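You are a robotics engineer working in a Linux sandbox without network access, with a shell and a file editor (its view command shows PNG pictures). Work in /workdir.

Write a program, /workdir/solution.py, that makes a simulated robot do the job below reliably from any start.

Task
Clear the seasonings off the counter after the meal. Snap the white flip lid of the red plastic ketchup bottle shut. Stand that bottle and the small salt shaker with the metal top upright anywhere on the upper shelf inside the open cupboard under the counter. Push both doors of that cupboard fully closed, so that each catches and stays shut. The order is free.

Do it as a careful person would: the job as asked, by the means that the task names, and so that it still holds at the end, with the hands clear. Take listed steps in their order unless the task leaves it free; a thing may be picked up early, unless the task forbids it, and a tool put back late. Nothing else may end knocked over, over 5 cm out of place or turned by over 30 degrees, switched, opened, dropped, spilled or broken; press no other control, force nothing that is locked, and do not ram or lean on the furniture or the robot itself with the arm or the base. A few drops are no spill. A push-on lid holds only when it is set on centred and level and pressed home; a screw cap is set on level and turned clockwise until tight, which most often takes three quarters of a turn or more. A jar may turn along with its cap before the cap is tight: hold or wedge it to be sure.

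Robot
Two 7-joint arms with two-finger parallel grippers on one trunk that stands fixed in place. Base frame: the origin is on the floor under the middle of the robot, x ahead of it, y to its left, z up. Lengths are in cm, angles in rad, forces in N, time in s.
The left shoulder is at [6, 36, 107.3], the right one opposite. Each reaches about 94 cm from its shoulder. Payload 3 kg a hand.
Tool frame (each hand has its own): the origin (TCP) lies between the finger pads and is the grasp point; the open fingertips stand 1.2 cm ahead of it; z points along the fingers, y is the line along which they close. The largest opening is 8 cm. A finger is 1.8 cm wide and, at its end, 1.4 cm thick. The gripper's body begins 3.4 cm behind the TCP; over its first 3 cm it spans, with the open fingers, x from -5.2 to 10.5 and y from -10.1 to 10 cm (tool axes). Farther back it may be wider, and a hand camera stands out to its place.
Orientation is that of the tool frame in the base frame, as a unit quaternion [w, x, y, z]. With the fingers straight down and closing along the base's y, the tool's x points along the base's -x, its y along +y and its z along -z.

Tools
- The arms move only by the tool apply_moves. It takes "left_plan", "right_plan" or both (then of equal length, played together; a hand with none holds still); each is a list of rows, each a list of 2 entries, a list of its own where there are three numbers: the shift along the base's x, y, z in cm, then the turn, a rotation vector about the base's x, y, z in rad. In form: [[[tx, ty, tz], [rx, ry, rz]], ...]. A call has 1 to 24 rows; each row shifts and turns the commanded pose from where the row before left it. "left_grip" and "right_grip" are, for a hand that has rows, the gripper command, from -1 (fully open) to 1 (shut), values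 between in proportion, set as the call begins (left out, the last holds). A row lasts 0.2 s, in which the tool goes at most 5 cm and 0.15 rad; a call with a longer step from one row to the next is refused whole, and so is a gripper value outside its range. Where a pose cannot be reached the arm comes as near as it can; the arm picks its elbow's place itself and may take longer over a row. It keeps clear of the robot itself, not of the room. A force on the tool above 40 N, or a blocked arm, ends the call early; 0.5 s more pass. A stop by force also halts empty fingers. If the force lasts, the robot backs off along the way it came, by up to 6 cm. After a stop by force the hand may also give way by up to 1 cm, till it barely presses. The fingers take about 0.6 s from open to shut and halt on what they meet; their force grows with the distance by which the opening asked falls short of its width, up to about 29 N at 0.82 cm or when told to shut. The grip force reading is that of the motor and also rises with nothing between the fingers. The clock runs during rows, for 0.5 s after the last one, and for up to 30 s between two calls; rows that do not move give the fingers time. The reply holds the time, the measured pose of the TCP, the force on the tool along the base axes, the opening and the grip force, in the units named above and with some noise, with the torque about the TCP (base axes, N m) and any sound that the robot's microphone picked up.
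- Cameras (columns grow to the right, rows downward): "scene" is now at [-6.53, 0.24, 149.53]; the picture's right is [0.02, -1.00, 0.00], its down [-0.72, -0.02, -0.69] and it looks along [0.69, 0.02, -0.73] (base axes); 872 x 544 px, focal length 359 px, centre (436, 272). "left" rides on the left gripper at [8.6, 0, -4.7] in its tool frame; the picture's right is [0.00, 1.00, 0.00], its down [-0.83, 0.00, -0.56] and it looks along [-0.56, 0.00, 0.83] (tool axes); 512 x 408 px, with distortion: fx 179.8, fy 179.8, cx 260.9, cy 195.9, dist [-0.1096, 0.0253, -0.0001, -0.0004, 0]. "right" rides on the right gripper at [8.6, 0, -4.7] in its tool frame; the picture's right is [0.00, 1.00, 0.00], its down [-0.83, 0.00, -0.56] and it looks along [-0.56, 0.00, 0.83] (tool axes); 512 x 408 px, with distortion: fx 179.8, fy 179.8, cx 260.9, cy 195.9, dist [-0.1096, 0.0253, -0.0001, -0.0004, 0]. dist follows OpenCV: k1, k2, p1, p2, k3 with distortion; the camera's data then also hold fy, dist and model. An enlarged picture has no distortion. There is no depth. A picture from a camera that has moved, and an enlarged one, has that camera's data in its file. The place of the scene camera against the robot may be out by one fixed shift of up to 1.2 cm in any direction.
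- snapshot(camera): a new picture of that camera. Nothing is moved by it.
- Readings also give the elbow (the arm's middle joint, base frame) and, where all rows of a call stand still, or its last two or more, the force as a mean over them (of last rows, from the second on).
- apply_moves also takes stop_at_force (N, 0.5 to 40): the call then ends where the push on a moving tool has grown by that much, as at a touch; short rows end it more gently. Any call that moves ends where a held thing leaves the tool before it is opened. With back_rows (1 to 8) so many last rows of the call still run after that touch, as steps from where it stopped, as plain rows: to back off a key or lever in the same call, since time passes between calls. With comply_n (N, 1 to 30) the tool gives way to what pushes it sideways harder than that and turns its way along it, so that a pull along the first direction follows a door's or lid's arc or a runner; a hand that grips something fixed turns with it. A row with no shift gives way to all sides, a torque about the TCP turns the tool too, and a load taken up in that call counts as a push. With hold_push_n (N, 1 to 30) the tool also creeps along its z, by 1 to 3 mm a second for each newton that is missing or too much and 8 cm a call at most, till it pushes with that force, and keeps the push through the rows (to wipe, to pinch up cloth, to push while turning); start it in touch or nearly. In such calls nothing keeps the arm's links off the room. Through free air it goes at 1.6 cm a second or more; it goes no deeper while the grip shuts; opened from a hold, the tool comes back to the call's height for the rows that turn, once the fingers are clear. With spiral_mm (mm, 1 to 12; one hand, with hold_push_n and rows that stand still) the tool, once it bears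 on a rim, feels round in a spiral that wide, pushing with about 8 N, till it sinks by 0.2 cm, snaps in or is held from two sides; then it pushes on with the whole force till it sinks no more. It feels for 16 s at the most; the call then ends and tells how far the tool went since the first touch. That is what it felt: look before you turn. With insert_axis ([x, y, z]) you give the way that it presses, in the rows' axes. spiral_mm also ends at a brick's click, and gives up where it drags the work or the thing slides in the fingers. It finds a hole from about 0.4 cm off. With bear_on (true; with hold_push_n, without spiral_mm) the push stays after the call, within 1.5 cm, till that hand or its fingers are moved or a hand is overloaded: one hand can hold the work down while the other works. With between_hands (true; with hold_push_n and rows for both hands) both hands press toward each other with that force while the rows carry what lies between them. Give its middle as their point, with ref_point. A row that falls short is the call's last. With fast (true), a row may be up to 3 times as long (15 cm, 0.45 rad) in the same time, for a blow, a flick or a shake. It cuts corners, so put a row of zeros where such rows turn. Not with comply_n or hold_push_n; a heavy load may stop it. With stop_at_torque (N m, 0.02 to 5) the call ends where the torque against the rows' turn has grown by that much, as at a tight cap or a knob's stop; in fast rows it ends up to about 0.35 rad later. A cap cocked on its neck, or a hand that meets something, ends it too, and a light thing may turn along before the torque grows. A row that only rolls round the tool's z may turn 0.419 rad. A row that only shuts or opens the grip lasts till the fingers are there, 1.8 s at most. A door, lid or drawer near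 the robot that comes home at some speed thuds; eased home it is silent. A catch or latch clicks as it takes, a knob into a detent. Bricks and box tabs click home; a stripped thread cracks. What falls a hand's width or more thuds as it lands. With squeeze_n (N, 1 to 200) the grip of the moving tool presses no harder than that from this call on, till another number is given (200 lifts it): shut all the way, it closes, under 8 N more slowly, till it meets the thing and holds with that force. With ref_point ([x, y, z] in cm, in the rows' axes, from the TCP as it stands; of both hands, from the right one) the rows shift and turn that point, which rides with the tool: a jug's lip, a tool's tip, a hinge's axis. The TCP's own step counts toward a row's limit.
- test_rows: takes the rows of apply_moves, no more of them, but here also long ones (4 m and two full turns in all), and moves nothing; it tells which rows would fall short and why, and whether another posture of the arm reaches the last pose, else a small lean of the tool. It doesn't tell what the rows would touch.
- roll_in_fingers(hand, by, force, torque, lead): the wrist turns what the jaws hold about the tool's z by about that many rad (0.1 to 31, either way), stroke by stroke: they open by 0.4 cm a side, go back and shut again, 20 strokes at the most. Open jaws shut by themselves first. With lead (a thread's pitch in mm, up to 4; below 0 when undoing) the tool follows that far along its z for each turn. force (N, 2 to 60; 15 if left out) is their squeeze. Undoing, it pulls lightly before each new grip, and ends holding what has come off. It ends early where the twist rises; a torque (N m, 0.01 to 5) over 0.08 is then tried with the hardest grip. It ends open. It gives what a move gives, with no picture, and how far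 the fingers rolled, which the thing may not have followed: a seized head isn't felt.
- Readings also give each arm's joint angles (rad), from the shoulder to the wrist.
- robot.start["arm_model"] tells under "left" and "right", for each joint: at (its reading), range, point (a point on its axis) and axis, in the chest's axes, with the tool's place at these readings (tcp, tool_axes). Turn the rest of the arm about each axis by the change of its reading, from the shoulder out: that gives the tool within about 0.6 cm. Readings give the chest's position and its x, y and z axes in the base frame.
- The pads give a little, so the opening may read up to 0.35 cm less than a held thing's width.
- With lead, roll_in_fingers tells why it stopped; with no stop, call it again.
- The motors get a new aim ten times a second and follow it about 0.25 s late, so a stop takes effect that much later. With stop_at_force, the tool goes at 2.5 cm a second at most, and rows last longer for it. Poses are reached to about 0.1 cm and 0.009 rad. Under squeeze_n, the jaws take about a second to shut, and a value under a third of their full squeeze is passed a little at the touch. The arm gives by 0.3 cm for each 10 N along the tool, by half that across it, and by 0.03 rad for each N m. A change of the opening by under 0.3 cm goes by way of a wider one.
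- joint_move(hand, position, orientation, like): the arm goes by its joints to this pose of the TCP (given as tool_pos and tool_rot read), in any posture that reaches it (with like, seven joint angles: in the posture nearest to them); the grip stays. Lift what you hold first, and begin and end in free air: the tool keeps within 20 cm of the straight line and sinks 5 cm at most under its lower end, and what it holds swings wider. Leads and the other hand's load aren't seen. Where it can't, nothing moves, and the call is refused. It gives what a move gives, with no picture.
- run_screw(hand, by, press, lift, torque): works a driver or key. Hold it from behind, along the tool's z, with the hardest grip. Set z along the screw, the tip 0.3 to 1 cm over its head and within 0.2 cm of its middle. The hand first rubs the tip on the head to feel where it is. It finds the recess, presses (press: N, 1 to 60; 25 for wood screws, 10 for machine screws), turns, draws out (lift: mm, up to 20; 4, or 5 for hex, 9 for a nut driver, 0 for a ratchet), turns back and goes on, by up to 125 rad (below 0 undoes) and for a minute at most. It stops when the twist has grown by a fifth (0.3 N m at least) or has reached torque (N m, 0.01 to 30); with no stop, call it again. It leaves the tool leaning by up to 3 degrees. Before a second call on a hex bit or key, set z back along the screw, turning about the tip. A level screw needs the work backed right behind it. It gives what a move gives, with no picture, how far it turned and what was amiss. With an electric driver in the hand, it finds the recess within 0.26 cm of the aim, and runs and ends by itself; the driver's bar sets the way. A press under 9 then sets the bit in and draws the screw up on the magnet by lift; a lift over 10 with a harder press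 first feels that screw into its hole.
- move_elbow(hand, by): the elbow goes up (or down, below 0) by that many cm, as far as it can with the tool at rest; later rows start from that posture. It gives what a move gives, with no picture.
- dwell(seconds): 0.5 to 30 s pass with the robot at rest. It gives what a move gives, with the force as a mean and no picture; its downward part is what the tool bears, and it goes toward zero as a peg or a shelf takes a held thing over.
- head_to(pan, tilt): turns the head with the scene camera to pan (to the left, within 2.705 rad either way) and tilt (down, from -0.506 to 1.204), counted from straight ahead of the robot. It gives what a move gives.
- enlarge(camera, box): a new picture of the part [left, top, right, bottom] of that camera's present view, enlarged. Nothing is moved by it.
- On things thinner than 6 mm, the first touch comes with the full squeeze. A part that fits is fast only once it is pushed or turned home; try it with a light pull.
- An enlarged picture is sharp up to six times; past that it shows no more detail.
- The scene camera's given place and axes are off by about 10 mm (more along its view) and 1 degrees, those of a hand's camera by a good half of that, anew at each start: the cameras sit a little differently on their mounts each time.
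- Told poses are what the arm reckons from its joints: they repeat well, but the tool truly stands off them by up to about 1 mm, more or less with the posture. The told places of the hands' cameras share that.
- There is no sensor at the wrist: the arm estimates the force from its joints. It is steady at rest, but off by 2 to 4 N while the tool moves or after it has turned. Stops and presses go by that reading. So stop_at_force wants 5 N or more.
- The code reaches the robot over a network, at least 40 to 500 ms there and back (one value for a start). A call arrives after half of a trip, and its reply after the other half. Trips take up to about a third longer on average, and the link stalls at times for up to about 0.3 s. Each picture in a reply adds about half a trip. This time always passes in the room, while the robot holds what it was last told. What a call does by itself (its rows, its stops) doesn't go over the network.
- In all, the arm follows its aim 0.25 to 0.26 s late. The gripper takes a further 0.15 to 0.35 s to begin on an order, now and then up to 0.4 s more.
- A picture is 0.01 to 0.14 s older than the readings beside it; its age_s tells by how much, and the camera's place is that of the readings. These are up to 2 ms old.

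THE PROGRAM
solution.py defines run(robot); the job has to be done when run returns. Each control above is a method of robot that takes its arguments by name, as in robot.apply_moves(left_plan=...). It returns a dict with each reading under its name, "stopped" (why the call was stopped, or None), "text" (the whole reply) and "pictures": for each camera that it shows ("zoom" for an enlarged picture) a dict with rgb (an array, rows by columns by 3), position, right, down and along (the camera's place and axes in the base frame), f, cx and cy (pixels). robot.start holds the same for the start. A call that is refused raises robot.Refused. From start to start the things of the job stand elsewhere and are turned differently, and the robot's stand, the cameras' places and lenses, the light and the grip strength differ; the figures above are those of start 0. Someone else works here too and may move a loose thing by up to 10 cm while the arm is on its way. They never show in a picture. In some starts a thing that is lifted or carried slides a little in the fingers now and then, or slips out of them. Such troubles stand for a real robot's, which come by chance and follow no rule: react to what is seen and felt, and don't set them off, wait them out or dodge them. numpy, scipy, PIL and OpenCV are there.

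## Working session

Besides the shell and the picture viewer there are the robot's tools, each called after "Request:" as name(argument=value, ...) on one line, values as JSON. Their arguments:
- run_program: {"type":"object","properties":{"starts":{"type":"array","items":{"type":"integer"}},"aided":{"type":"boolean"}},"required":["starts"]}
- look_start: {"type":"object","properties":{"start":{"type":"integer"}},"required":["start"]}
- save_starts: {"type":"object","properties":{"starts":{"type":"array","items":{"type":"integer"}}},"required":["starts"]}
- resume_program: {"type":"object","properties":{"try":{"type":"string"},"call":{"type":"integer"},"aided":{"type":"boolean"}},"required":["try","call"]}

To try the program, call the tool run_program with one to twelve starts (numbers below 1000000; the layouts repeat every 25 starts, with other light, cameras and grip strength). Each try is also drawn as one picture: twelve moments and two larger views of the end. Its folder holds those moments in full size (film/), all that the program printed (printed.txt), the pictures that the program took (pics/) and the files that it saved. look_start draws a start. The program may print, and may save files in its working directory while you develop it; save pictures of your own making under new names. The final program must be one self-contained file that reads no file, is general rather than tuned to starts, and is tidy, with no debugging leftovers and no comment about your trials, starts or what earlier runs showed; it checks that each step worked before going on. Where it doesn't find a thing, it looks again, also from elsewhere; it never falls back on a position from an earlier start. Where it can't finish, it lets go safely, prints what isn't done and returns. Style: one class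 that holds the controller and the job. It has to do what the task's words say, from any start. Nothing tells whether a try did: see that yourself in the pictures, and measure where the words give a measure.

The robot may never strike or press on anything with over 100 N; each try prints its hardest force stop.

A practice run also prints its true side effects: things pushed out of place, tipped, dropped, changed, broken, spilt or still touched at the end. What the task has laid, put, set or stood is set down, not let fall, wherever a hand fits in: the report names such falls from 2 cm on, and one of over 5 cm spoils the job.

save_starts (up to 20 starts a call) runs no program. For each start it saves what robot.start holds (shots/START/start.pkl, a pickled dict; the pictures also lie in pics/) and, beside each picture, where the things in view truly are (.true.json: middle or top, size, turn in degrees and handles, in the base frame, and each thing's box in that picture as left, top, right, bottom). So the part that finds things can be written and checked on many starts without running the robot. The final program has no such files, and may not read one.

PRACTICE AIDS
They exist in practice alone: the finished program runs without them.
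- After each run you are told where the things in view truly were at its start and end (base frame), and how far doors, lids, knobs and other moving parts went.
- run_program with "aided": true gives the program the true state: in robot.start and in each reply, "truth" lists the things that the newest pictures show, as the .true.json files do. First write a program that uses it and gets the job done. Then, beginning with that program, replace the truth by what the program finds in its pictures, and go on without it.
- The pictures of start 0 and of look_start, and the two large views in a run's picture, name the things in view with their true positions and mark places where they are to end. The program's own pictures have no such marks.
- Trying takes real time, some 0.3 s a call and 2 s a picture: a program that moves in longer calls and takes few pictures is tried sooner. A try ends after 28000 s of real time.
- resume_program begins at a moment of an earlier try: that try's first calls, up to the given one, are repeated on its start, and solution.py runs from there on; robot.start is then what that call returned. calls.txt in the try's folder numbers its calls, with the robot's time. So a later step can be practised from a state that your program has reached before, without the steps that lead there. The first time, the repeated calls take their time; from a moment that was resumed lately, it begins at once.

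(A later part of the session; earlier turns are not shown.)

View /workdir/dev/m0.png

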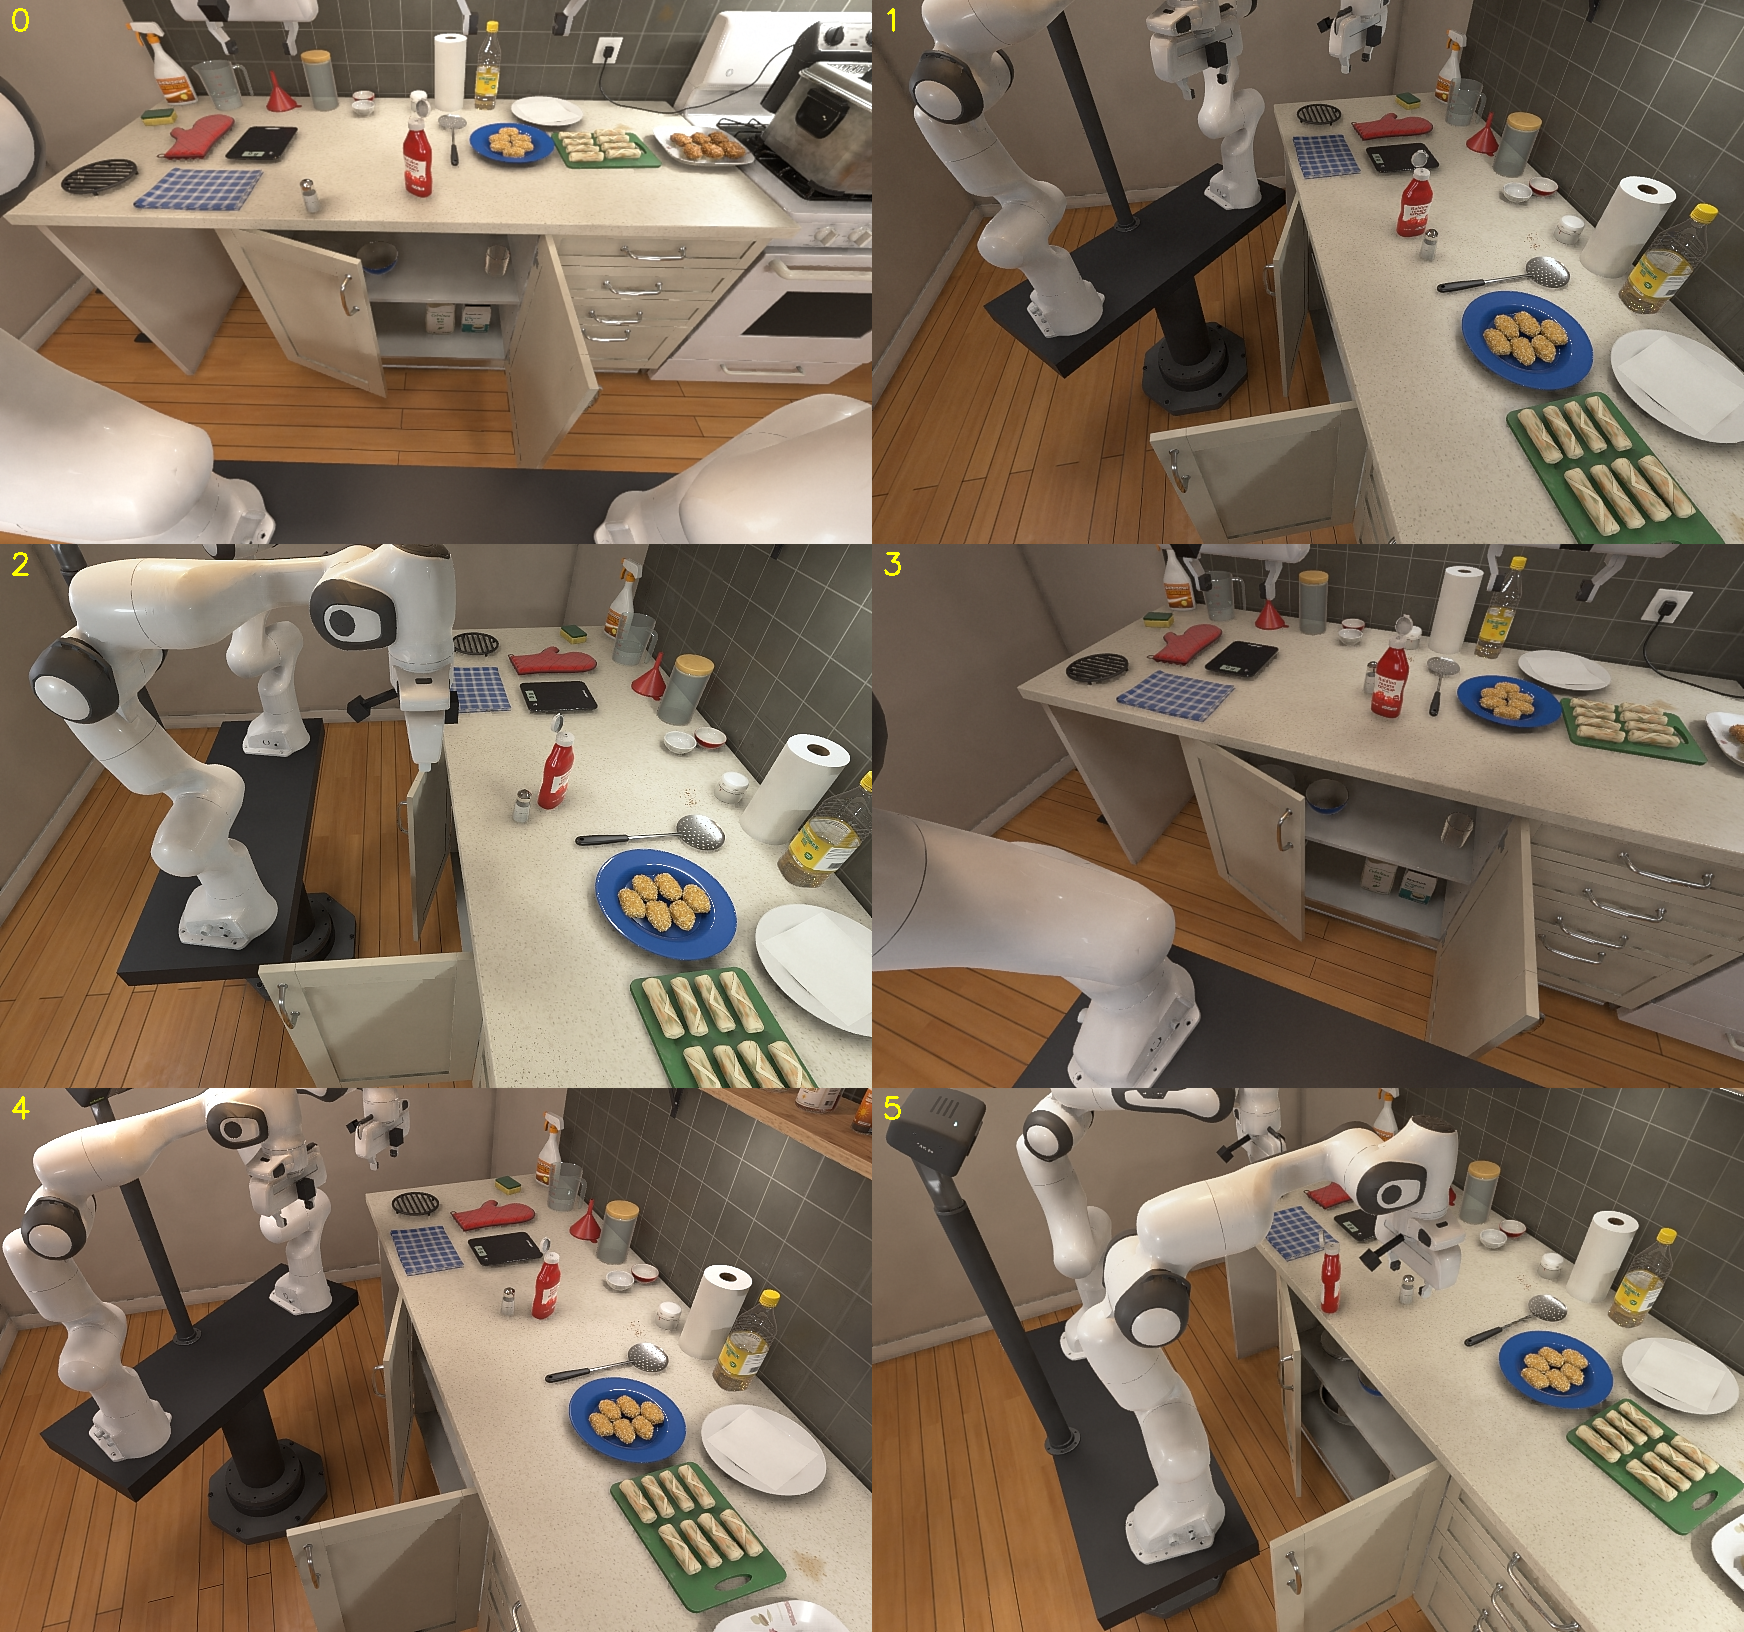

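View /workdir/dev/m6.png

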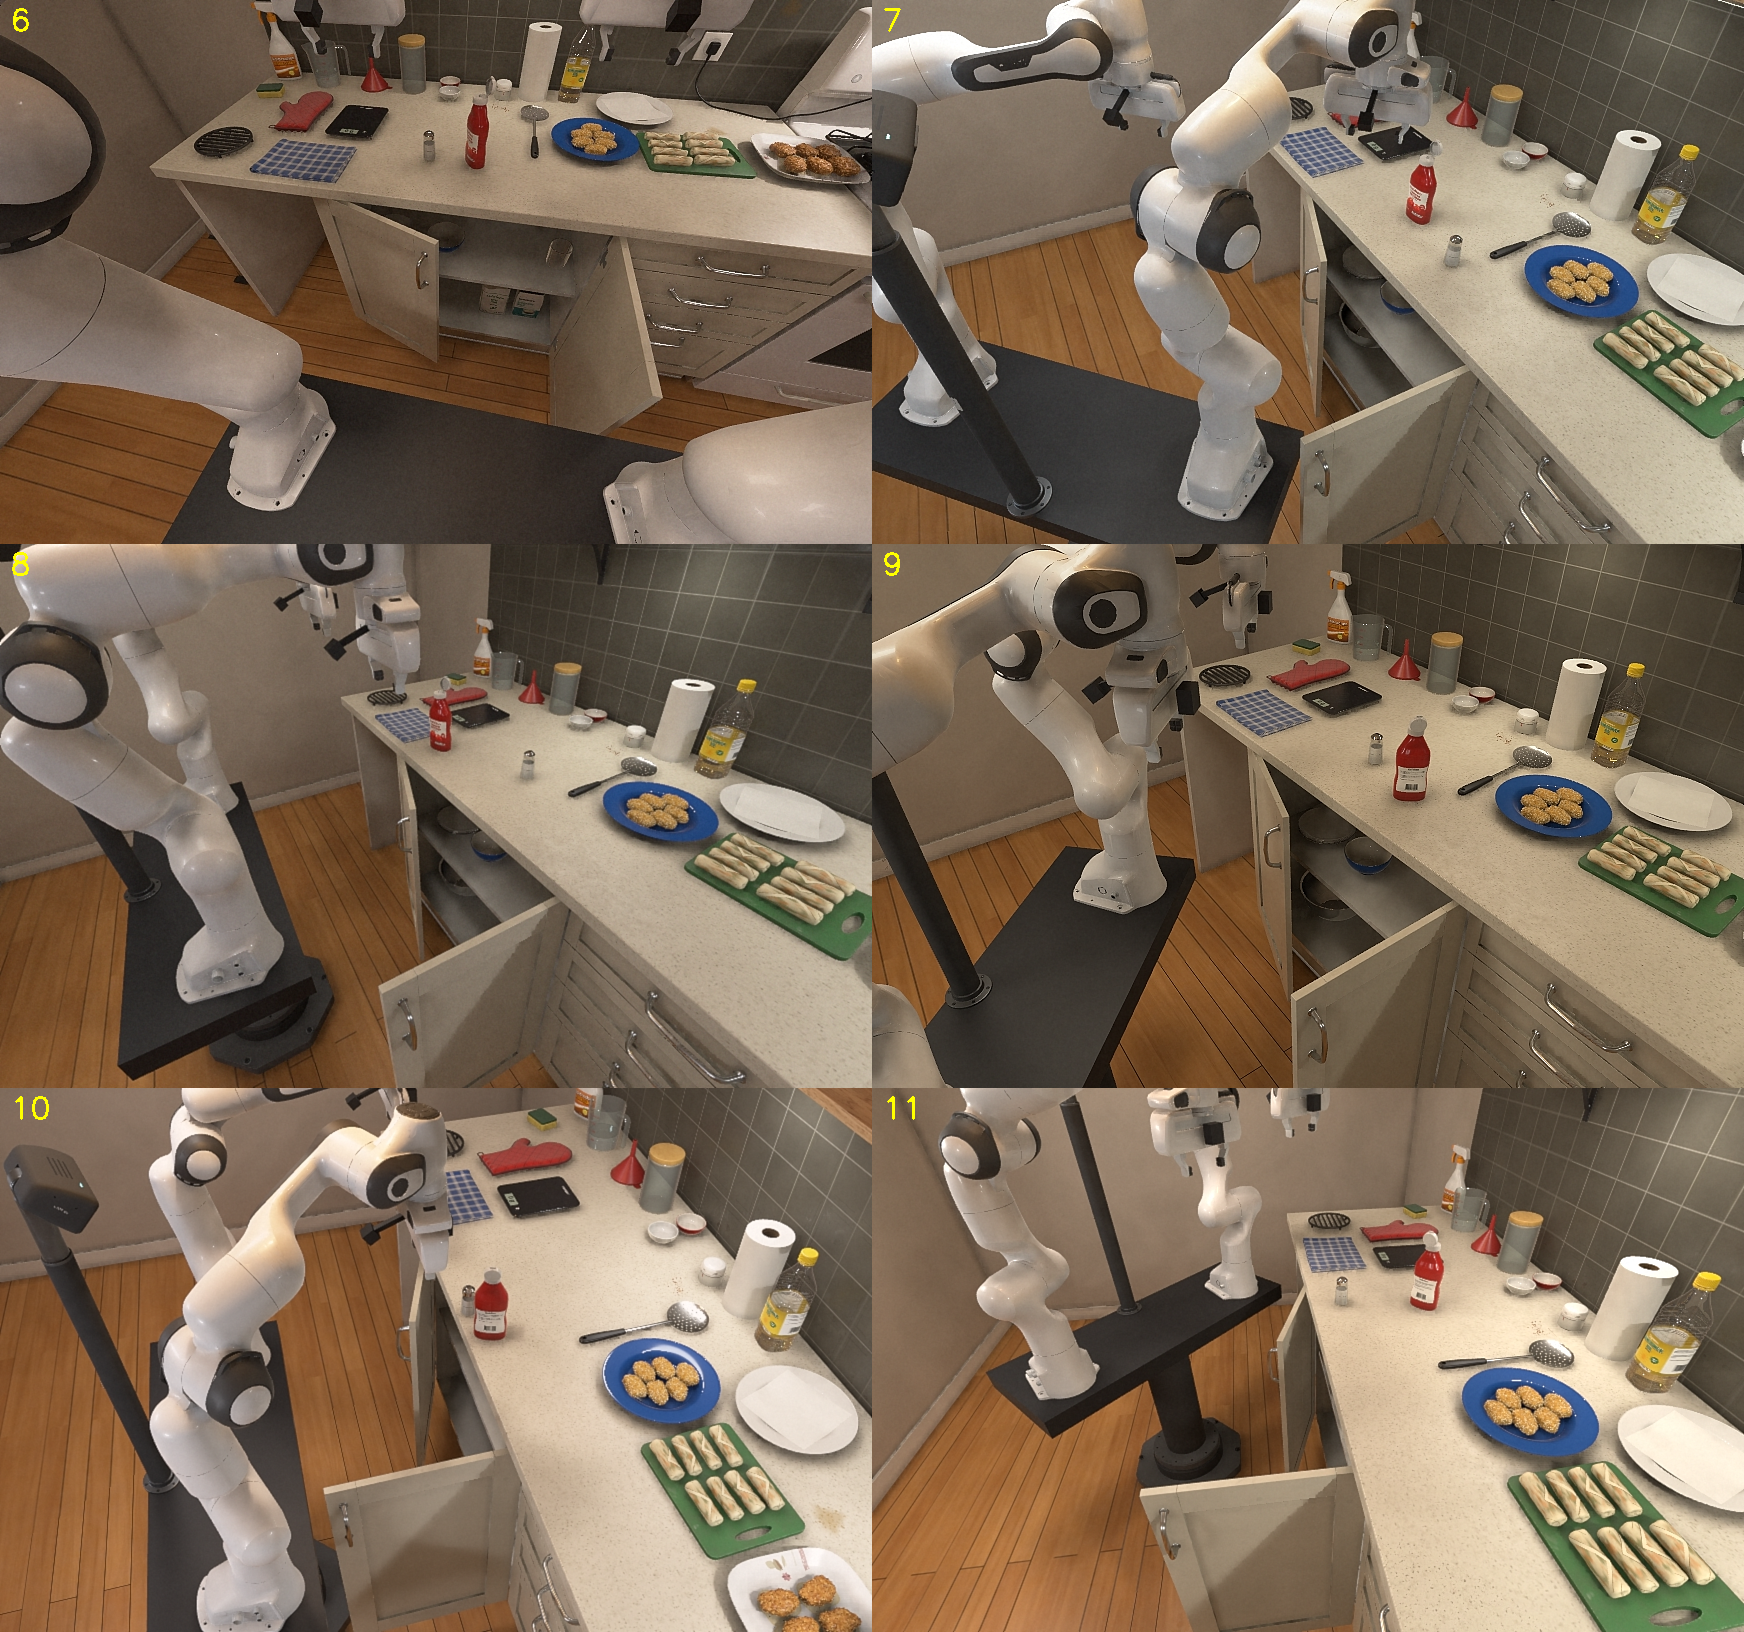

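View /workdir/dev/m12.png

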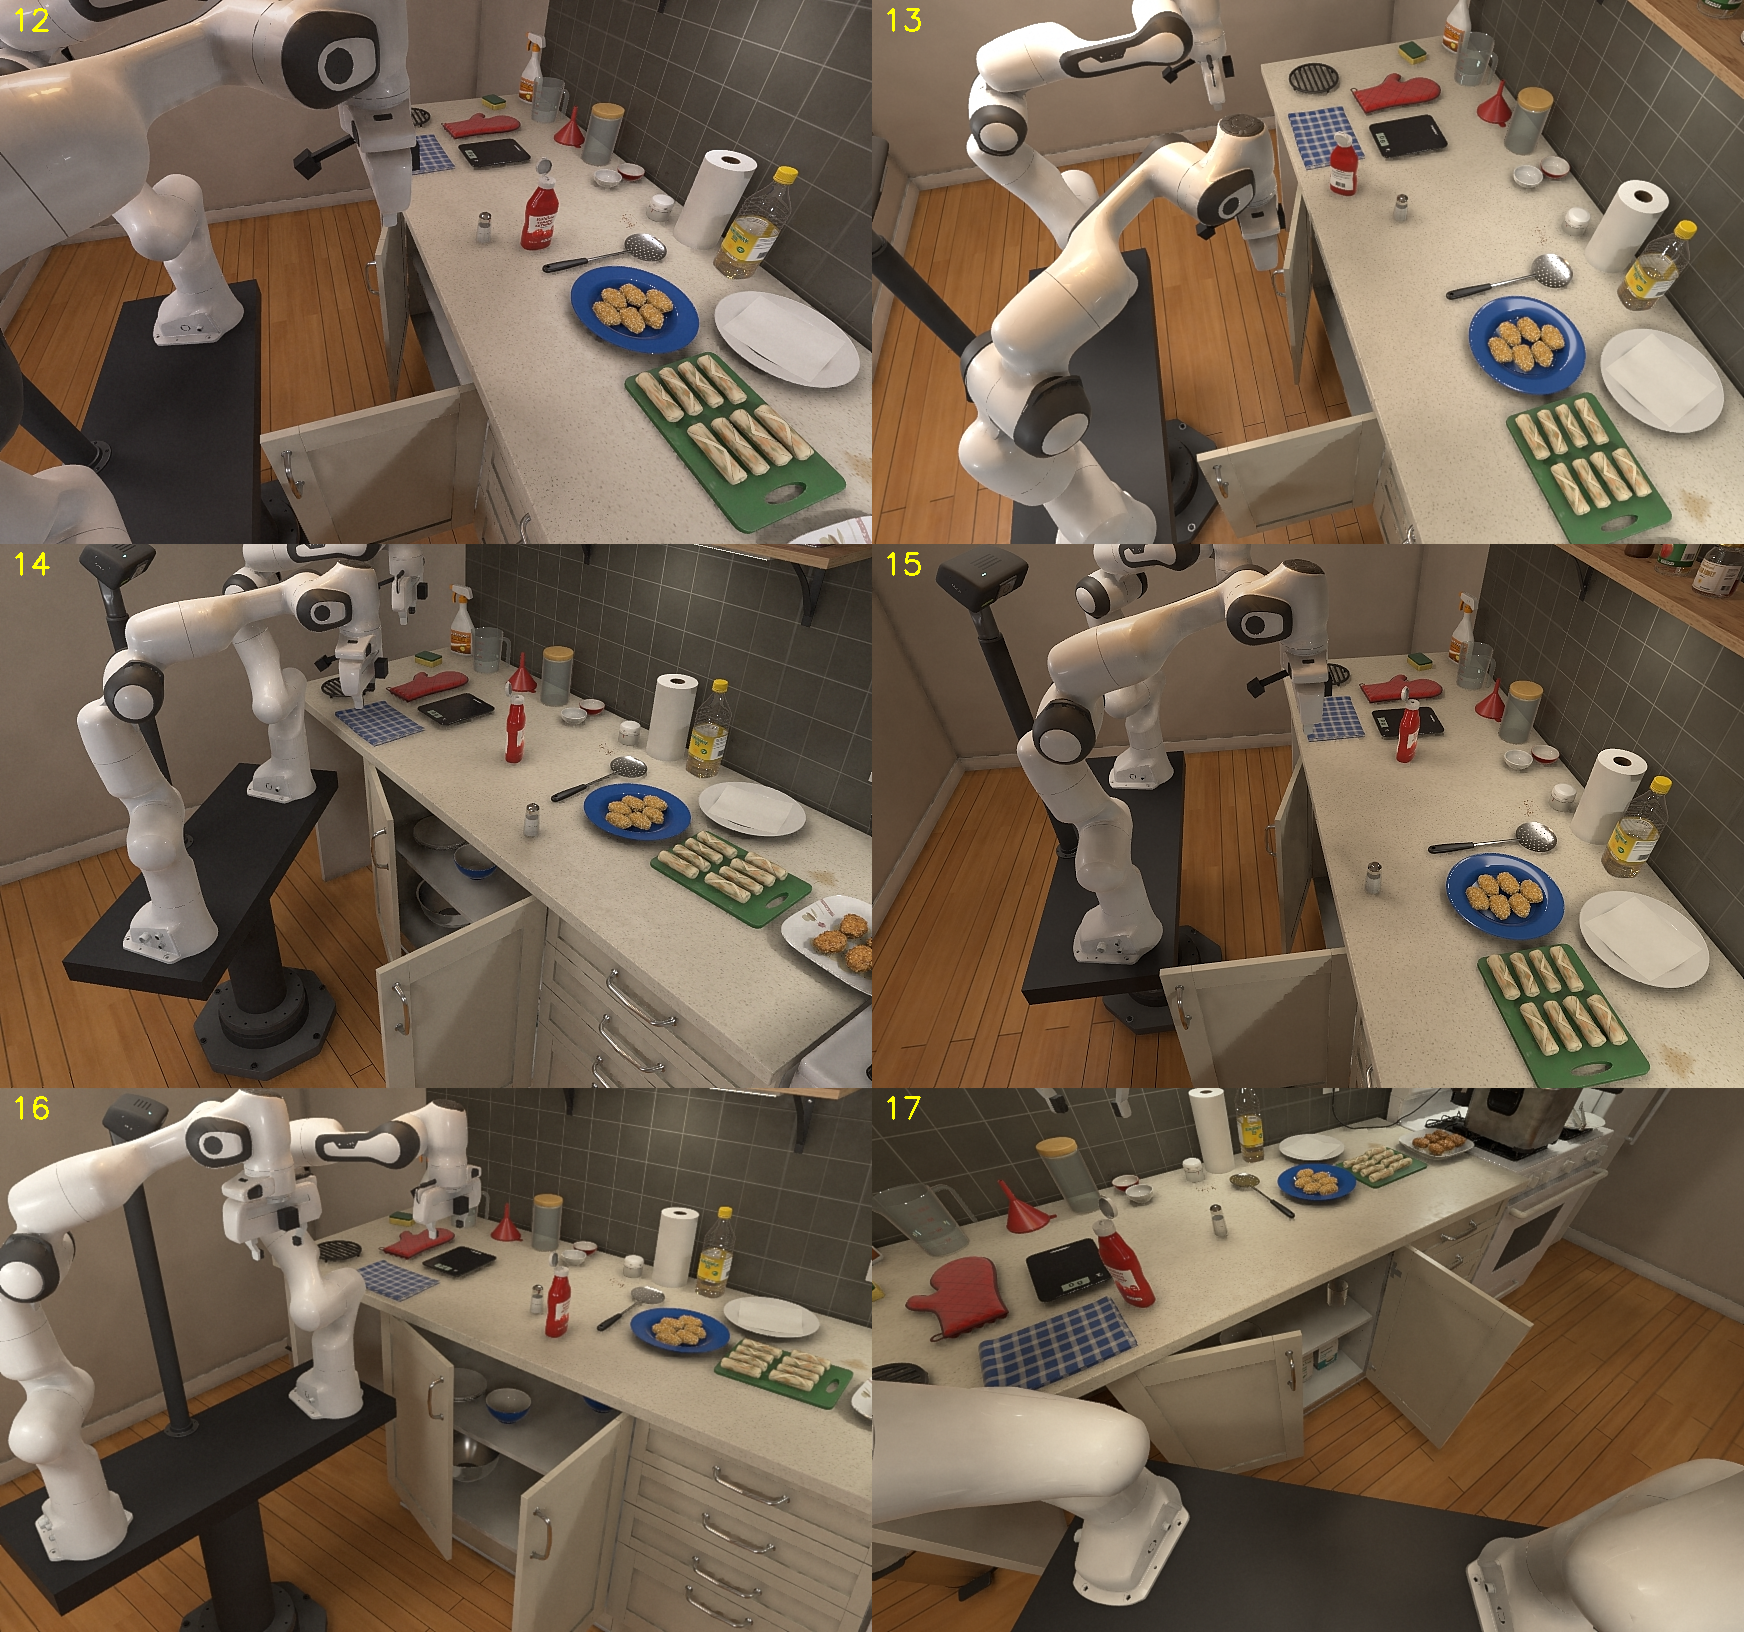

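View /workdir/dev/m18.png

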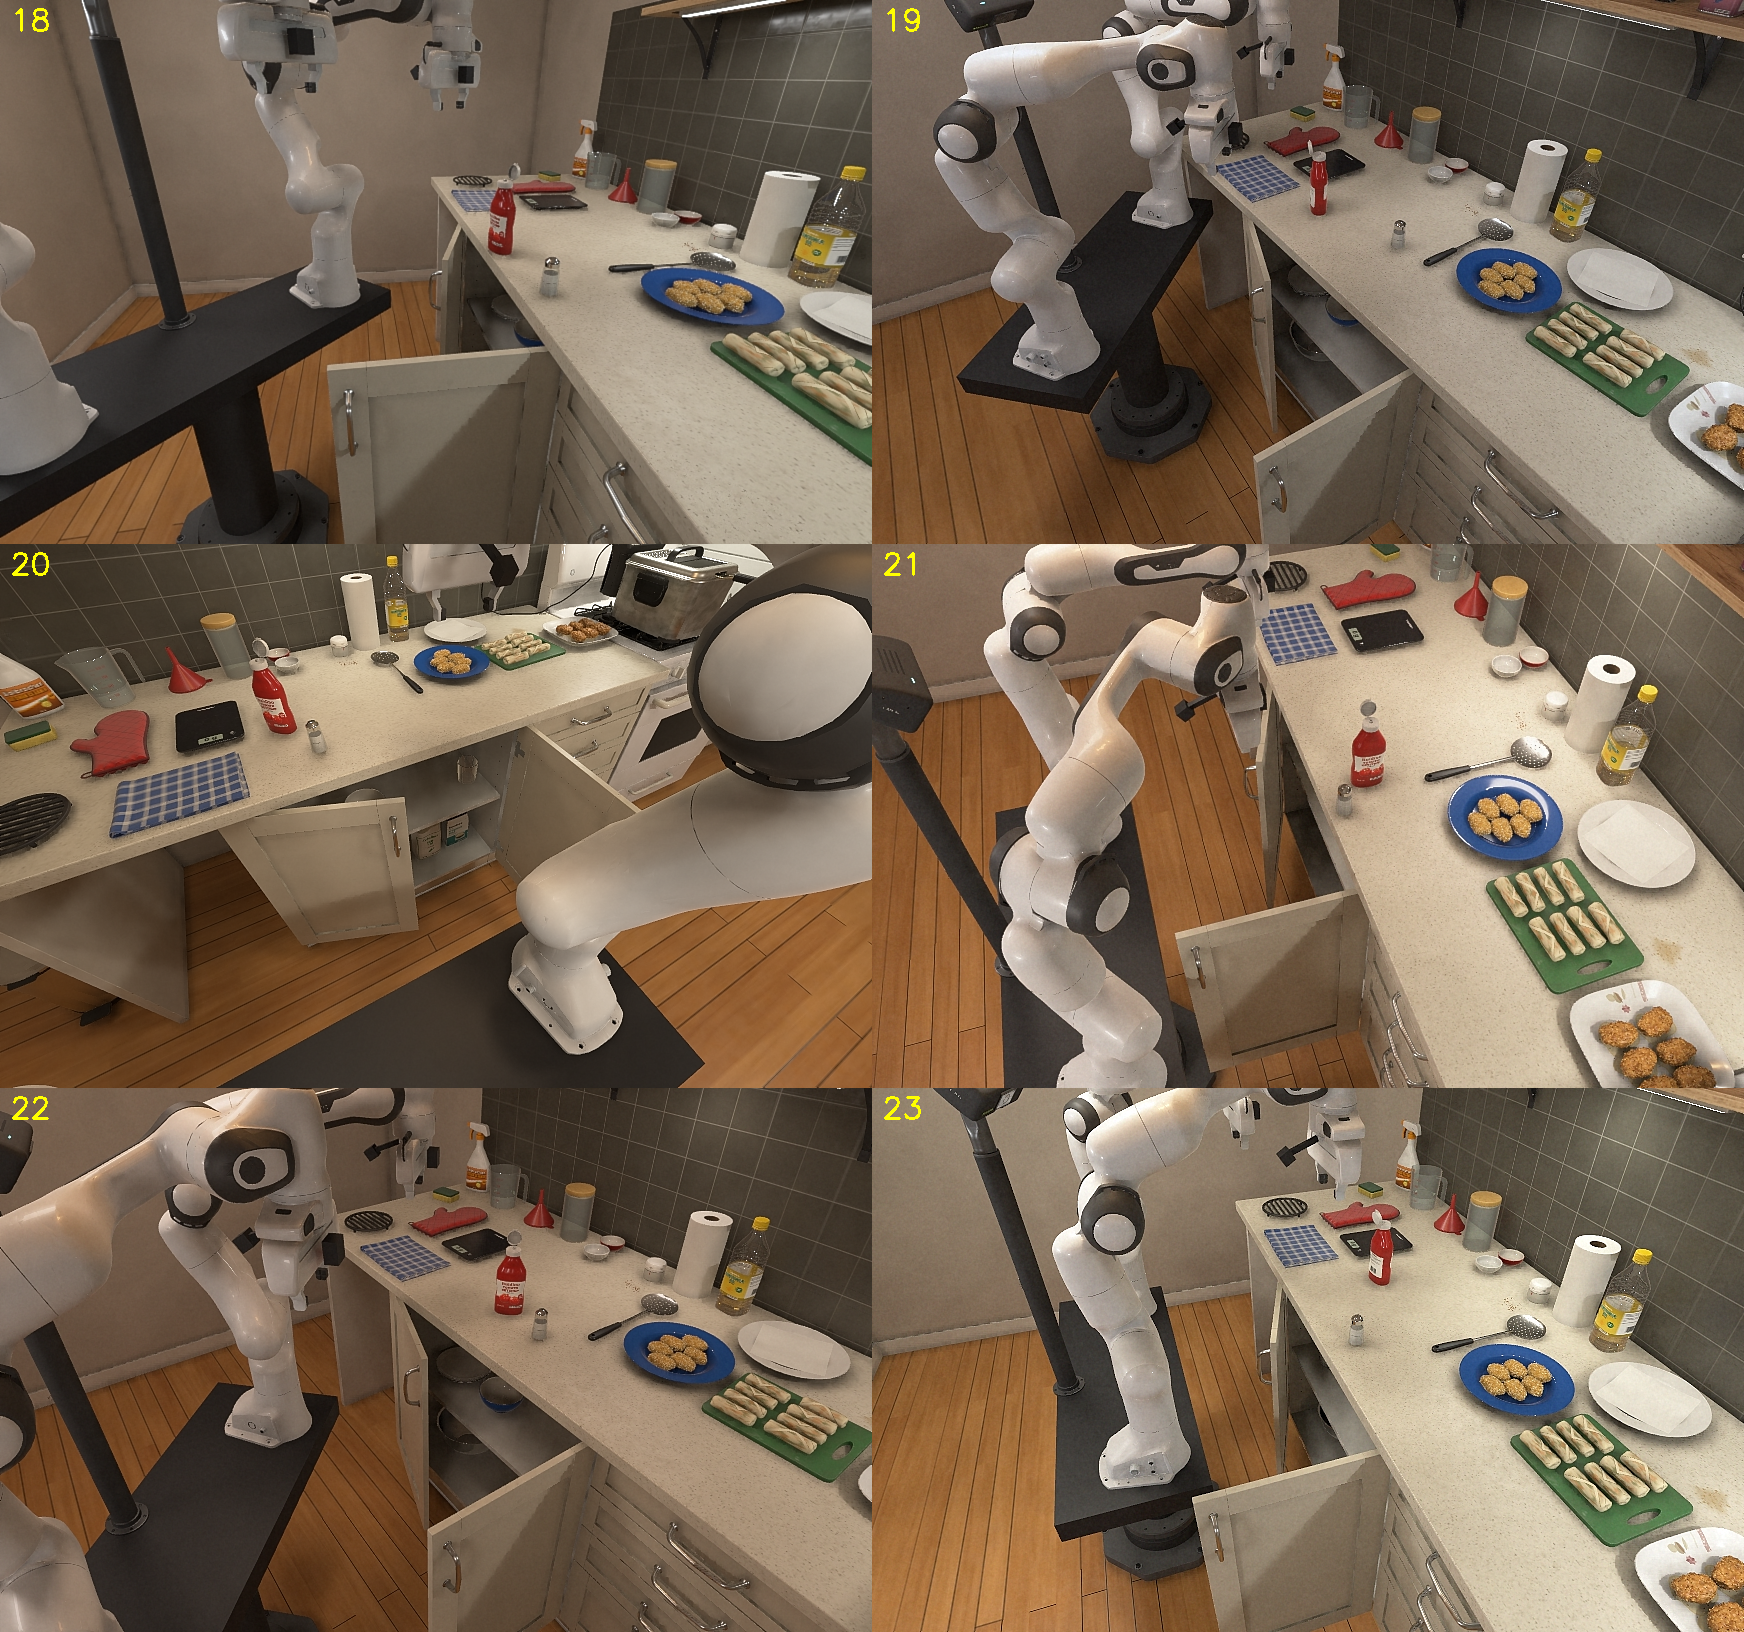

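```bash
cd /workdir; cat > dev/truth.py <<'E'
import json,pickle,numpy as np
def things(i):
    T={}
    for c in ('scene','left','right'):
        for t in json.load(open(f'/workdir/shots/{i}/pics/000_{c}.true.json'))['things']: T.setdefault(t['name'],t)
    return T
def kframe(T):
    a=np.array(T['left cupboard door']['pivot'][:2]); b=np.array(T['right cupboard door']['pivot'][:2])
    o=(a+b)/2; y=(a-b)/np.linalg.norm(a-b); x=np.array([y[1],-y[0]])
    return o,np.arctan2(x[1],x[0])
def toK(p,o,th):
    c,s=np.cos(th),np.sin(th); d=np.array(p[:2])-o
    return np.array([c*d[0]+s*d[1],-s*d[0]+c*d[1]])
if __name__=='__main__':
  np.set_printoptions(precision=1,suppress=True,floatmode='fixed')
  for i in range(25):
    T=things(i); o,th=kframe(T); s=pickle.load(open(f'/workdir/shots/{i}/start.pkl','rb'))
    B=T['tomato ketchup bottle'];S=T['salt shaker']
    d=lambda p,sh: np.linalg.norm(np.array(p[:2])-sh)
    print(f"{i:2d} yaw {np.degrees(th):5.0f} base",toK([0,0],o,th),'shL',toK([6,36],o,th),'shR',toK([6,-36],o,th),'B',toK(B['centre'],o,th),f"{(B['yaw']-np.degrees(th)+180)%360-180:5.0f}",'S',toK(S['centre'],o,th),'dB %.0f %.0f dS %.0f %.0f'%(d(B['centre'],[6,36]),d(B['centre'],[6,-36]),d(S['centre'],[6,36]),d(S['centre'],[6,-36])),'cam',toK(s['pictures']['scene']['position'],o,th),round(s['pictures']['scene']['position'][2]))
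E
python3 dev/truth.py
```

```text
 0 yaw    -0 base [-71.3 -16.7] shL [-65.3  19.3] shR [-65.3 -52.7] B [  9.5 -10.4]  -129 S [ 0.2 16.3] dB 80 86 dS 66 95 cam [-77.8 -16.4] 150
 1 yaw    45 base [-51.3  33.3] shL [-21.6  54.5] shR [-72.5   3.6] B [24.2  3.1]     3 S [25.0 -7.7] dB 69 97 dS 78 98 cam [-21.7 -89.8] 172
 2 yaw    -0 base [-61.3  13.3] shL [-55.3  49.3] shR [-55.3 -22.7] B [20.6 -5.7]    43 S [ 11.7 -11.5] dB 94 78 dS 90 68 cam [-14.3 -91.5] 173
 3 yaw    -0 base [-66.3 -21.7] shL [-60.3  14.3] shR [-60.3 -57.7] B [20.8 -8.1]  -104 S [30.3 -1.5] dB 84 95 dS 92 107 cam [-73.6 -18.3] 149
 4 yaw    45 base [-61.3  33.3] shL [-31.6  54.5] shR [-82.5   3.6] B [33.6  6.9]    33 S [23.3  9.3] dB 81 116 dS 71 106 cam [ -32.5 -115.2] 194
 5 yaw    -0 base [-61.3  13.3] shL [-55.3  49.3] shR [-55.3 -22.7] B [ 0.1 10.9]    57 S [20.0  2.4] dB 67 65 dS 89 79 cam [-65.2 -97.3] 194
 6 yaw    -0 base [-66.3 -11.7] shL [-60.3  24.3] shR [-60.3 -47.7] B [17.4 -2.6]  -151 S [17.3 11.6] dB 82 90 dS 79 98 cam [-73.4  -9.7] 149
 7 yaw   -45 base [-86.3 -11.6] shL [-107.5   18.1] shR [-56.6 -32.9] B [16.3  3.3]   -86 S [ 12.3 -17.2] dB 125 81 dS 125 71 cam [ -76.4 -102.9] 191
 8 yaw    -0 base [-71.3  23.3] shL [-65.3  59.3] shR [-65.3 -12.7] B [ 8.2 25.6]   -75 S [20.2 -5.6] dB 81 83 dS 107 86 cam [-56.6 -85.2] 154
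 9 yaw    45 base [-81.3  -6.6] shL [-51.6  14.6] shR [-102.5  -36.3] B [ 12.2 -13.3]   142 S [16.7  4.8] dB 70 117 dS 69 126 cam [ -86.9 -105.6] 180
10 yaw    -0 base [-66.3 -21.7] shL [-60.3  14.3] shR [-60.3 -57.7] B [  2.2 -11.6]   159 S [-0.7 -2.4] dB 68 78 dS 62 81 cam [ -44.4 -140.4] 223
11 yaw    45 base [-56.3  38.3] shL [-26.6  59.5] shR [-77.5   8.6] B [29.1  9.1]   133 S [ 5.1 13.9] dB 75 107 dS 56 83 cam [ -20.0 -100.0] 160
12 yaw    -0 base [-66.3 -31.8] shL [-60.3   4.2] shR [-60.3 -67.8] B [25.8 -9.9]     1 S [13.1 -4.2] dB 87 104 dS 74 97 cam [-26.9 -93.8] 165
13 yaw    -0 base [-71.3 -16.7] shL [-65.3  19.3] shR [-65.3 -52.7] B [ 7.9 24.4]   142 S [20.5  9.3] dB 73 106 dS 86 106 cam [-29.4 -94.5] 215
14 yaw    45 base [-51.3  33.3] shL [-21.6  54.5] shR [-72.5   3.6] B [30.2  5.0]    40 S [  8.4 -28.8] dB 72 103 dS 89 87 cam [ -90.6 -139.1] 194
15 yaw    -0 base [-61.3  13.3] shL [-55.3  49.3] shR [-55.3 -22.7] B [28.6 22.8]    53 S [  5.4 -30.9] dB 88 95 dS 101 61 cam [ -23.3 -118.4] 194
16 yaw    90 base [-71.3  33.3] shL [-35.3  27.3] shR [-107.3   27.3] B [ 14.4 -11.6]     6 S [21.5  0.3] dB 63 128 dS 63 132 cam [-148.2 -112.3] 192
17 yaw    45 base [-56.3  28.3] shL [-26.6  49.5] shR [-77.5  -1.4] B [13.3 30.3]  -153 S [27.9  1.5] dB 44 96 dS 73 105 cam [-60.5  34.5] 149
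18 yaw    45 base [-76.3 -11.6] shL [-46.6   9.5] shR [-97.5 -41.3] B [-0.4 -2.9]   -74 S [  2.6 -29.8] dB 48 104 dS 63 101 cam [ -37.7 -110.2] 135
19 yaw    45 base [-46.3  48.3] shL [-16.6  69.5] shR [-67.5  18.6] B [14.8 20.3]    62 S [22.7 -9.1] dB 58 82 dS 88 94 cam [ -71.5 -101.5] 185
20 yaw    -0 base [-66.3  28.4] shL [-60.3  64.3] shR [-60.3  -7.6] B [23.9 23.0]  -135 S [ 9.2 16.4] dB 94 90 dS 84 74 cam [-74.0  23.8] 149
21 yaw    -0 base [-66.3 -31.7] shL [-60.3   4.3] shR [-60.3 -67.7] B [  8.7 -16.1]    -3 S [  0.0 -24.2] dB 72 86 dS 67 74 cam [ -42.9 -137.2] 227
22 yaw    45 base [-81.3  -6.7] shL [-51.6  14.5] shR [-102.5  -36.4] B [15.0  3.4]   -43 S [ 12.9 -11.6] dB 68 124 dS 70 118 cam [ -86.4 -105.3] 181
23 yaw    -0 base [-56.3  18.4] shL [-50.3  54.4] shR [-50.3 -17.6] B [25.1 18.6]    98 S [  5.2 -10.0] dB 83 84 dS 85 56 cam [ -46.4 -119.7] 181
24 yaw    -0 base [-76.3   8.3] shL [-70.3  44.3] shR [-70.3 -27.7] B [ 3.7 29.4]   129 S [  7.0 -23.4] dB 75 93 dS 103 77 cam [-63.5 -93.6] 199
```

```bash
cd /workdir; cat > dev/kin0.py <<'E'
import pickle,numpy as np
from scipy.spatial.transform import Rotation as R
np.set_printoptions(precision=3,suppress=True)
for st in (0,5):
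  s=pickle.load(open(f'shots/{st}/start.pkl','rb'))
  for h in ('left','right'):
    m=s['arm_model'][h]; P=np.array(m['point']+[m['tcp']]); A=np.array(m['axis']); T=np.array(m['tool_axes']).T
    for j in range(6,-1,-1):
        r=R.from_rotvec(-A[j]/np.linalg.norm(A[j])*m['at'][j]).as_matrix()
        P[j+1:]=(P[j+1:]-P[j])@r.T+P[j]; A[j+1:]=A[j+1:]@r.T; T=r@T
    print(h); print(np.c_[P[:7],A],P[7],T)
E
python3 dev/kin0.py
cat > solution.py <<'E'
import numpy as np, time, pickle
def run(robot):
    t=time.time()
    r=robot.apply_moves(left_plan=[[[0,0,-1],[0,0,0]]]*3)
    print(time.time()-t, r.keys(), r['text'], list(r.get('pictures',{})))
    t=time.time()
    r=robot.test_rows(left_plan=[[[0,0,-10],[0,0,0]],[[60,0,0],[0,0,0]]])
    print(time.time()-t, r)
    t=time.time()
    r=robot.joint_move(hand='left',position=[55,30,125],orientation=[0,0,1,0],like=[0.068, 0.01, 0.063, 1.424, 0.002, 1.705, 0.131])
    print(time.time()-t, r)
    t=time.time()
    r=robot.snapshot(camera='left')
    print(time.time()-t, r.keys(), r['text'], {k:v for k,v in r['pictures']['left'].items() if k!='rgb'})
    t=time.time()
    r=robot.enlarge(camera='left',box=[200,120,328,222])
    print(time.time()-t, r.keys(), r['text'], {k:(v if k!='rgb' else v.shape) for k,v in r['pictures']['zoom'].items()})
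    r=robot.enlarge(camera='left',box=[0,0,512,408])
    print(time.time()-t, r.keys(), r['text'], {k:(v if k!='rgb' else v.shape) for k,v in r['pictures']['zoom'].items()})
    r=robot.enlarge(camera='scene',box=[200,0,520,200])
    print(time.time()-t, r.keys(), r['text'], {k:(v if k!='rgb' else v.shape) for k,v in r['pictures']['zoom'].items()})
    try:
        r=robot.head_to(pan=0.2,tilt=0.8); print(r['text'], list(r.get('pictures',{})))
    except robot.Refused as e: print('refused',e)
    t=time.time(); a=np.random.rand(1000,1000); 
    for i in range(10): a@a
    print('cpu',time.time()-t)
    import os; print(os.getcwd(), os.cpu_count())
E
```

```text
left
[[ 6.    36.     0.     0.     0.    -1.   ]
 [ 6.    36.     0.     0.     1.     0.   ]
 [ 6.    36.002 31.602 -0.    -0.    -1.   ]
 [14.251 35.999 31.598  0.     1.    -0.   ]
 [ 6.006 36.003 69.994 -0.    -0.    -1.   ]
 [ 6.006 36.003 69.994 -0.     1.    -0.   ]
 [-2.796 36.004 80.696 -0.    -0.    -1.   ]] [-2.793 36.003 90.696] [[ 1. -0.  0.]
 [ 0.  1.  0.]
 [-0. -0.  1.]]
right
[[  6.    -36.      0.      0.      0.      1.   ]
 [  6.    -36.      0.      0.      1.      0.   ]
 [  6.    -35.999  31.597  -0.     -0.      1.   ]
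 [ 14.248 -35.997  31.597   0.      1.     -0.   ]
 [  5.999 -36.     69.999  -0.     -0.      1.   ]
 [  5.999 -36.     69.999   0.      1.     -0.   ]
 [ -2.801 -35.995  80.697  -0.      0.      1.   ]] [ -2.804 -35.994  90.697] [[ 1. -0. -0.]
 [ 0.  1.  0.]
 [ 0. -0.  1.]]
left
[[ 6.    36.     0.     0.     0.    -1.   ]
 [ 6.    36.     0.    -0.     1.     0.   ]
 [ 5.998 36.006 31.601  0.     0.    -1.   ]
 [14.246 36.003 31.6    0.     1.     0.   ]
 [ 5.995 36.002 69.996  0.    -0.    -1.   ]
 [ 5.995 36.002 69.996  0.     1.     0.   ]
 [-2.812 36.002 80.694  0.     0.    -1.   ]] [-2.815 35.997 90.694] [[ 1.  0. -0.]
 [-0.  1. -0.]
 [ 0.  0.  1.]]
right
[[  6.    -36.      0.      0.      0.      1.   ]
 [  6.    -36.      0.      0.      1.      0.   ]
 [  5.998 -35.997  31.602  -0.      0.      1.   ]
 [ 14.253 -35.999  31.596  -0.      1.      0.   ]
 [  6.003 -35.997  69.995  -0.     -0.      1.   ]
 [  6.003 -35.997  69.995   0.      1.      0.   ]
 [ -2.793 -36.     80.697  -0.      0.      1.   ]] [ -2.79  -36.003  90.697] [[ 1.  0. -0.]
 [-0.  1.  0.]
 [ 0. -0.  1.]]
```

Request:
run_program(starts=[14])

```text
start 14: the program ran to its end; ended at 3 s after 8 calls; force stops 0; side effects: none; picture: runs/003_start14/film.png
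truly, at the start (base frame, cm): tomato ketchup bottle flip lid middle [74.9, 37.8, 113.0], turned to 100.0 degrees (shut 0.0, open 150.0); tomato ketchup bottle middle [77.6, 37.6, 101.2], turned 85.0 degrees; salt shaker middle [86.1, -1.7, 95.8], turned -29.0 degrees; left cupboard door middle [38.0, 24.7, 51.3], turned to 20.0 degrees (shut 0.0, open 108.0); right cupboard door middle [75.3, -35.0, 51.3], turned to 90.0 degrees (shut 0.0, open 108.0)
truly, at the end (base frame, cm): tomato ketchup bottle flip lid middle [74.9, 37.8, 113.0], turned to 100.0 degrees (shut 0.0, open 150.0); tomato ketchup bottle middle [77.6, 37.6, 101.2], turned 85.0 degrees; salt shaker middle [86.1, -1.7, 95.8], turned -29.0 degrees; left cupboard door middle [38.0, 24.7, 51.3], turned to 20.0 degrees (shut 0.0, open 108.0); right cupboard door middle [75.3, -35.0, 51.3], turned to 90.0 degrees (shut 0.0, open 108.0); kitchen scale tare button middle [52.6, 56.1, 93.3], slid to -0.0 (shut 0.0, open 0.2)
truly, parts that move: tomato ketchup bottle flip lid turns from 0 (shut) to 150 (open) degrees: 100 at the start, 100 to 100 on the way, 100 at the end; left cupboard door turns from 0 (shut) to 108 (open) degrees: 20 at the start, 20 to 20 on the way, 20 at the end; right cupboard door turns from 0 (shut) to 108 (open) degrees: 90 at the start, 90 to 90 on the way, 90 at the end; kitchen scale tare button slides from 0 (shut) to 2 (open) mm: -0 at the start, -0 to -0 on the way, -0 at the end
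5.06, 30.0, 125.02], 'left_tool_rot': [-0.002, 0.001, 1.0, 0.001], 'left_force': [-0.7, 0.4, -0.6], 'left_moment': [-0.12, -0.07, -0.02], 'left_finger_gap': 8.0, 'left_finger_force': 0.0, 'left_joint angles': [0.002, -0.201, 0.106, 1.833, 0.021, 1.511, 0.103], 'left_elbow': [7.7, 35.12, 139.92], 'right_tool_pos': [47.61, -9.28, 129.98], 'right_tool_rot': [0.0, 0.0, 1.0, 0.0], 'right_force': [0.2, -0.8, -0.2], 'right_moment': [0.11, 0.08, -0.03], 'right_finger_gap': 8.0, 'right_finger_force': 0.2, 'right_joint angles': [0.438, -0.168, 0.117, 1.669, 0.019, 1.639, 0.555], 'right_elbow': [8.11, -33.91, 139.78], 'chest position': [0.0, -0.0, 107.29], 'chest axes': [[1.0, -0.0001, 0.0], [0.0001, 1.0, 0.0001], [0.0, -0.0001, 1.0]], 'pictures': {}}
1.6165893077850342 dict_keys(['stopped', 'text', 'taken', 'pictures']) taken {'position': array([ 46.51,  29.88, 129.74]), 'right': array([0.0025, 1.    , 0.0021]), 'down': array([ 0.8282, -0.0032,  0.5604]), 'along': array([ 5.604e-01,  4.000e-04, -8.282e-01]), 'f': 179.8, 'cx': 260.9, 'cy': 195.9, 'fy': 179.8, 'dist': array([-1.096e-01,  2.530e-02, -1.000e-04, -4.000e-04,  0.000e+00]), 'model': 'radial', 'age_s': 0.033}
1.012624740600586 dict_keys(['stopped', 'text', '3.87 times; it has an f, cx and cy of its own', 'pictures']) 3.87 times; it has an f, cx and cy of its own {'position': array([ 46.48,  29.89, 129.75]), 'right': array([0.0025, 1.    , 0.0016]), 'down': array([ 0.8275, -0.003 ,  0.5614]), 'along': array([ 5.614e-01, -1.000e-04, -8.275e-01]), 'f': 695.7, 'cx': 242.9, 'cy': 305.4, 'age_s': 0.04, 'rgb': (410, 512, 3)}
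2.051231622695923 dict_keys(['stopped', 'text', '0.89 times; it has an f, cx and cy of its own', 'pictures']) 0.89 times; it has an f, cx and cy of its own {'position': array([ 46.47,  29.89, 129.75]), 'right': array([0.0025, 1.    , 0.0014]), 'down': array([ 0.8272, -0.0029,  0.5618]), 'along': array([ 5.618e-01, -2.000e-04, -8.272e-01]), 'f': 159.4, 'cx': 259.7, 'cy': 195.7, 'age_s': 0.024, 'rgb': (410, 512, 3)}
3.558526039123535 dict_keys(['stopped', 'text', '2.72 times; it has an f, cx and cy of its own', 'pictures']) 2.72 times; it has an f, cx and cy of its own {'position': array([  94.07, -149.73,  194.23]), 'right': array([0.9779, 0.209 , 0.    ]), 'down': array([ 0.1153, -0.5393, -0.8342]), 'along': array([-0.1744,  0.8158, -0.5515]), 'f': 1914.3, 'cx': 642.7, 'cy': 739.8, 'age_s': 0.018, 'rgb': (544, 872, 3)}
refused no such method
cpu 0.30054759979248047
/workdir/runs/003_start14 2
```

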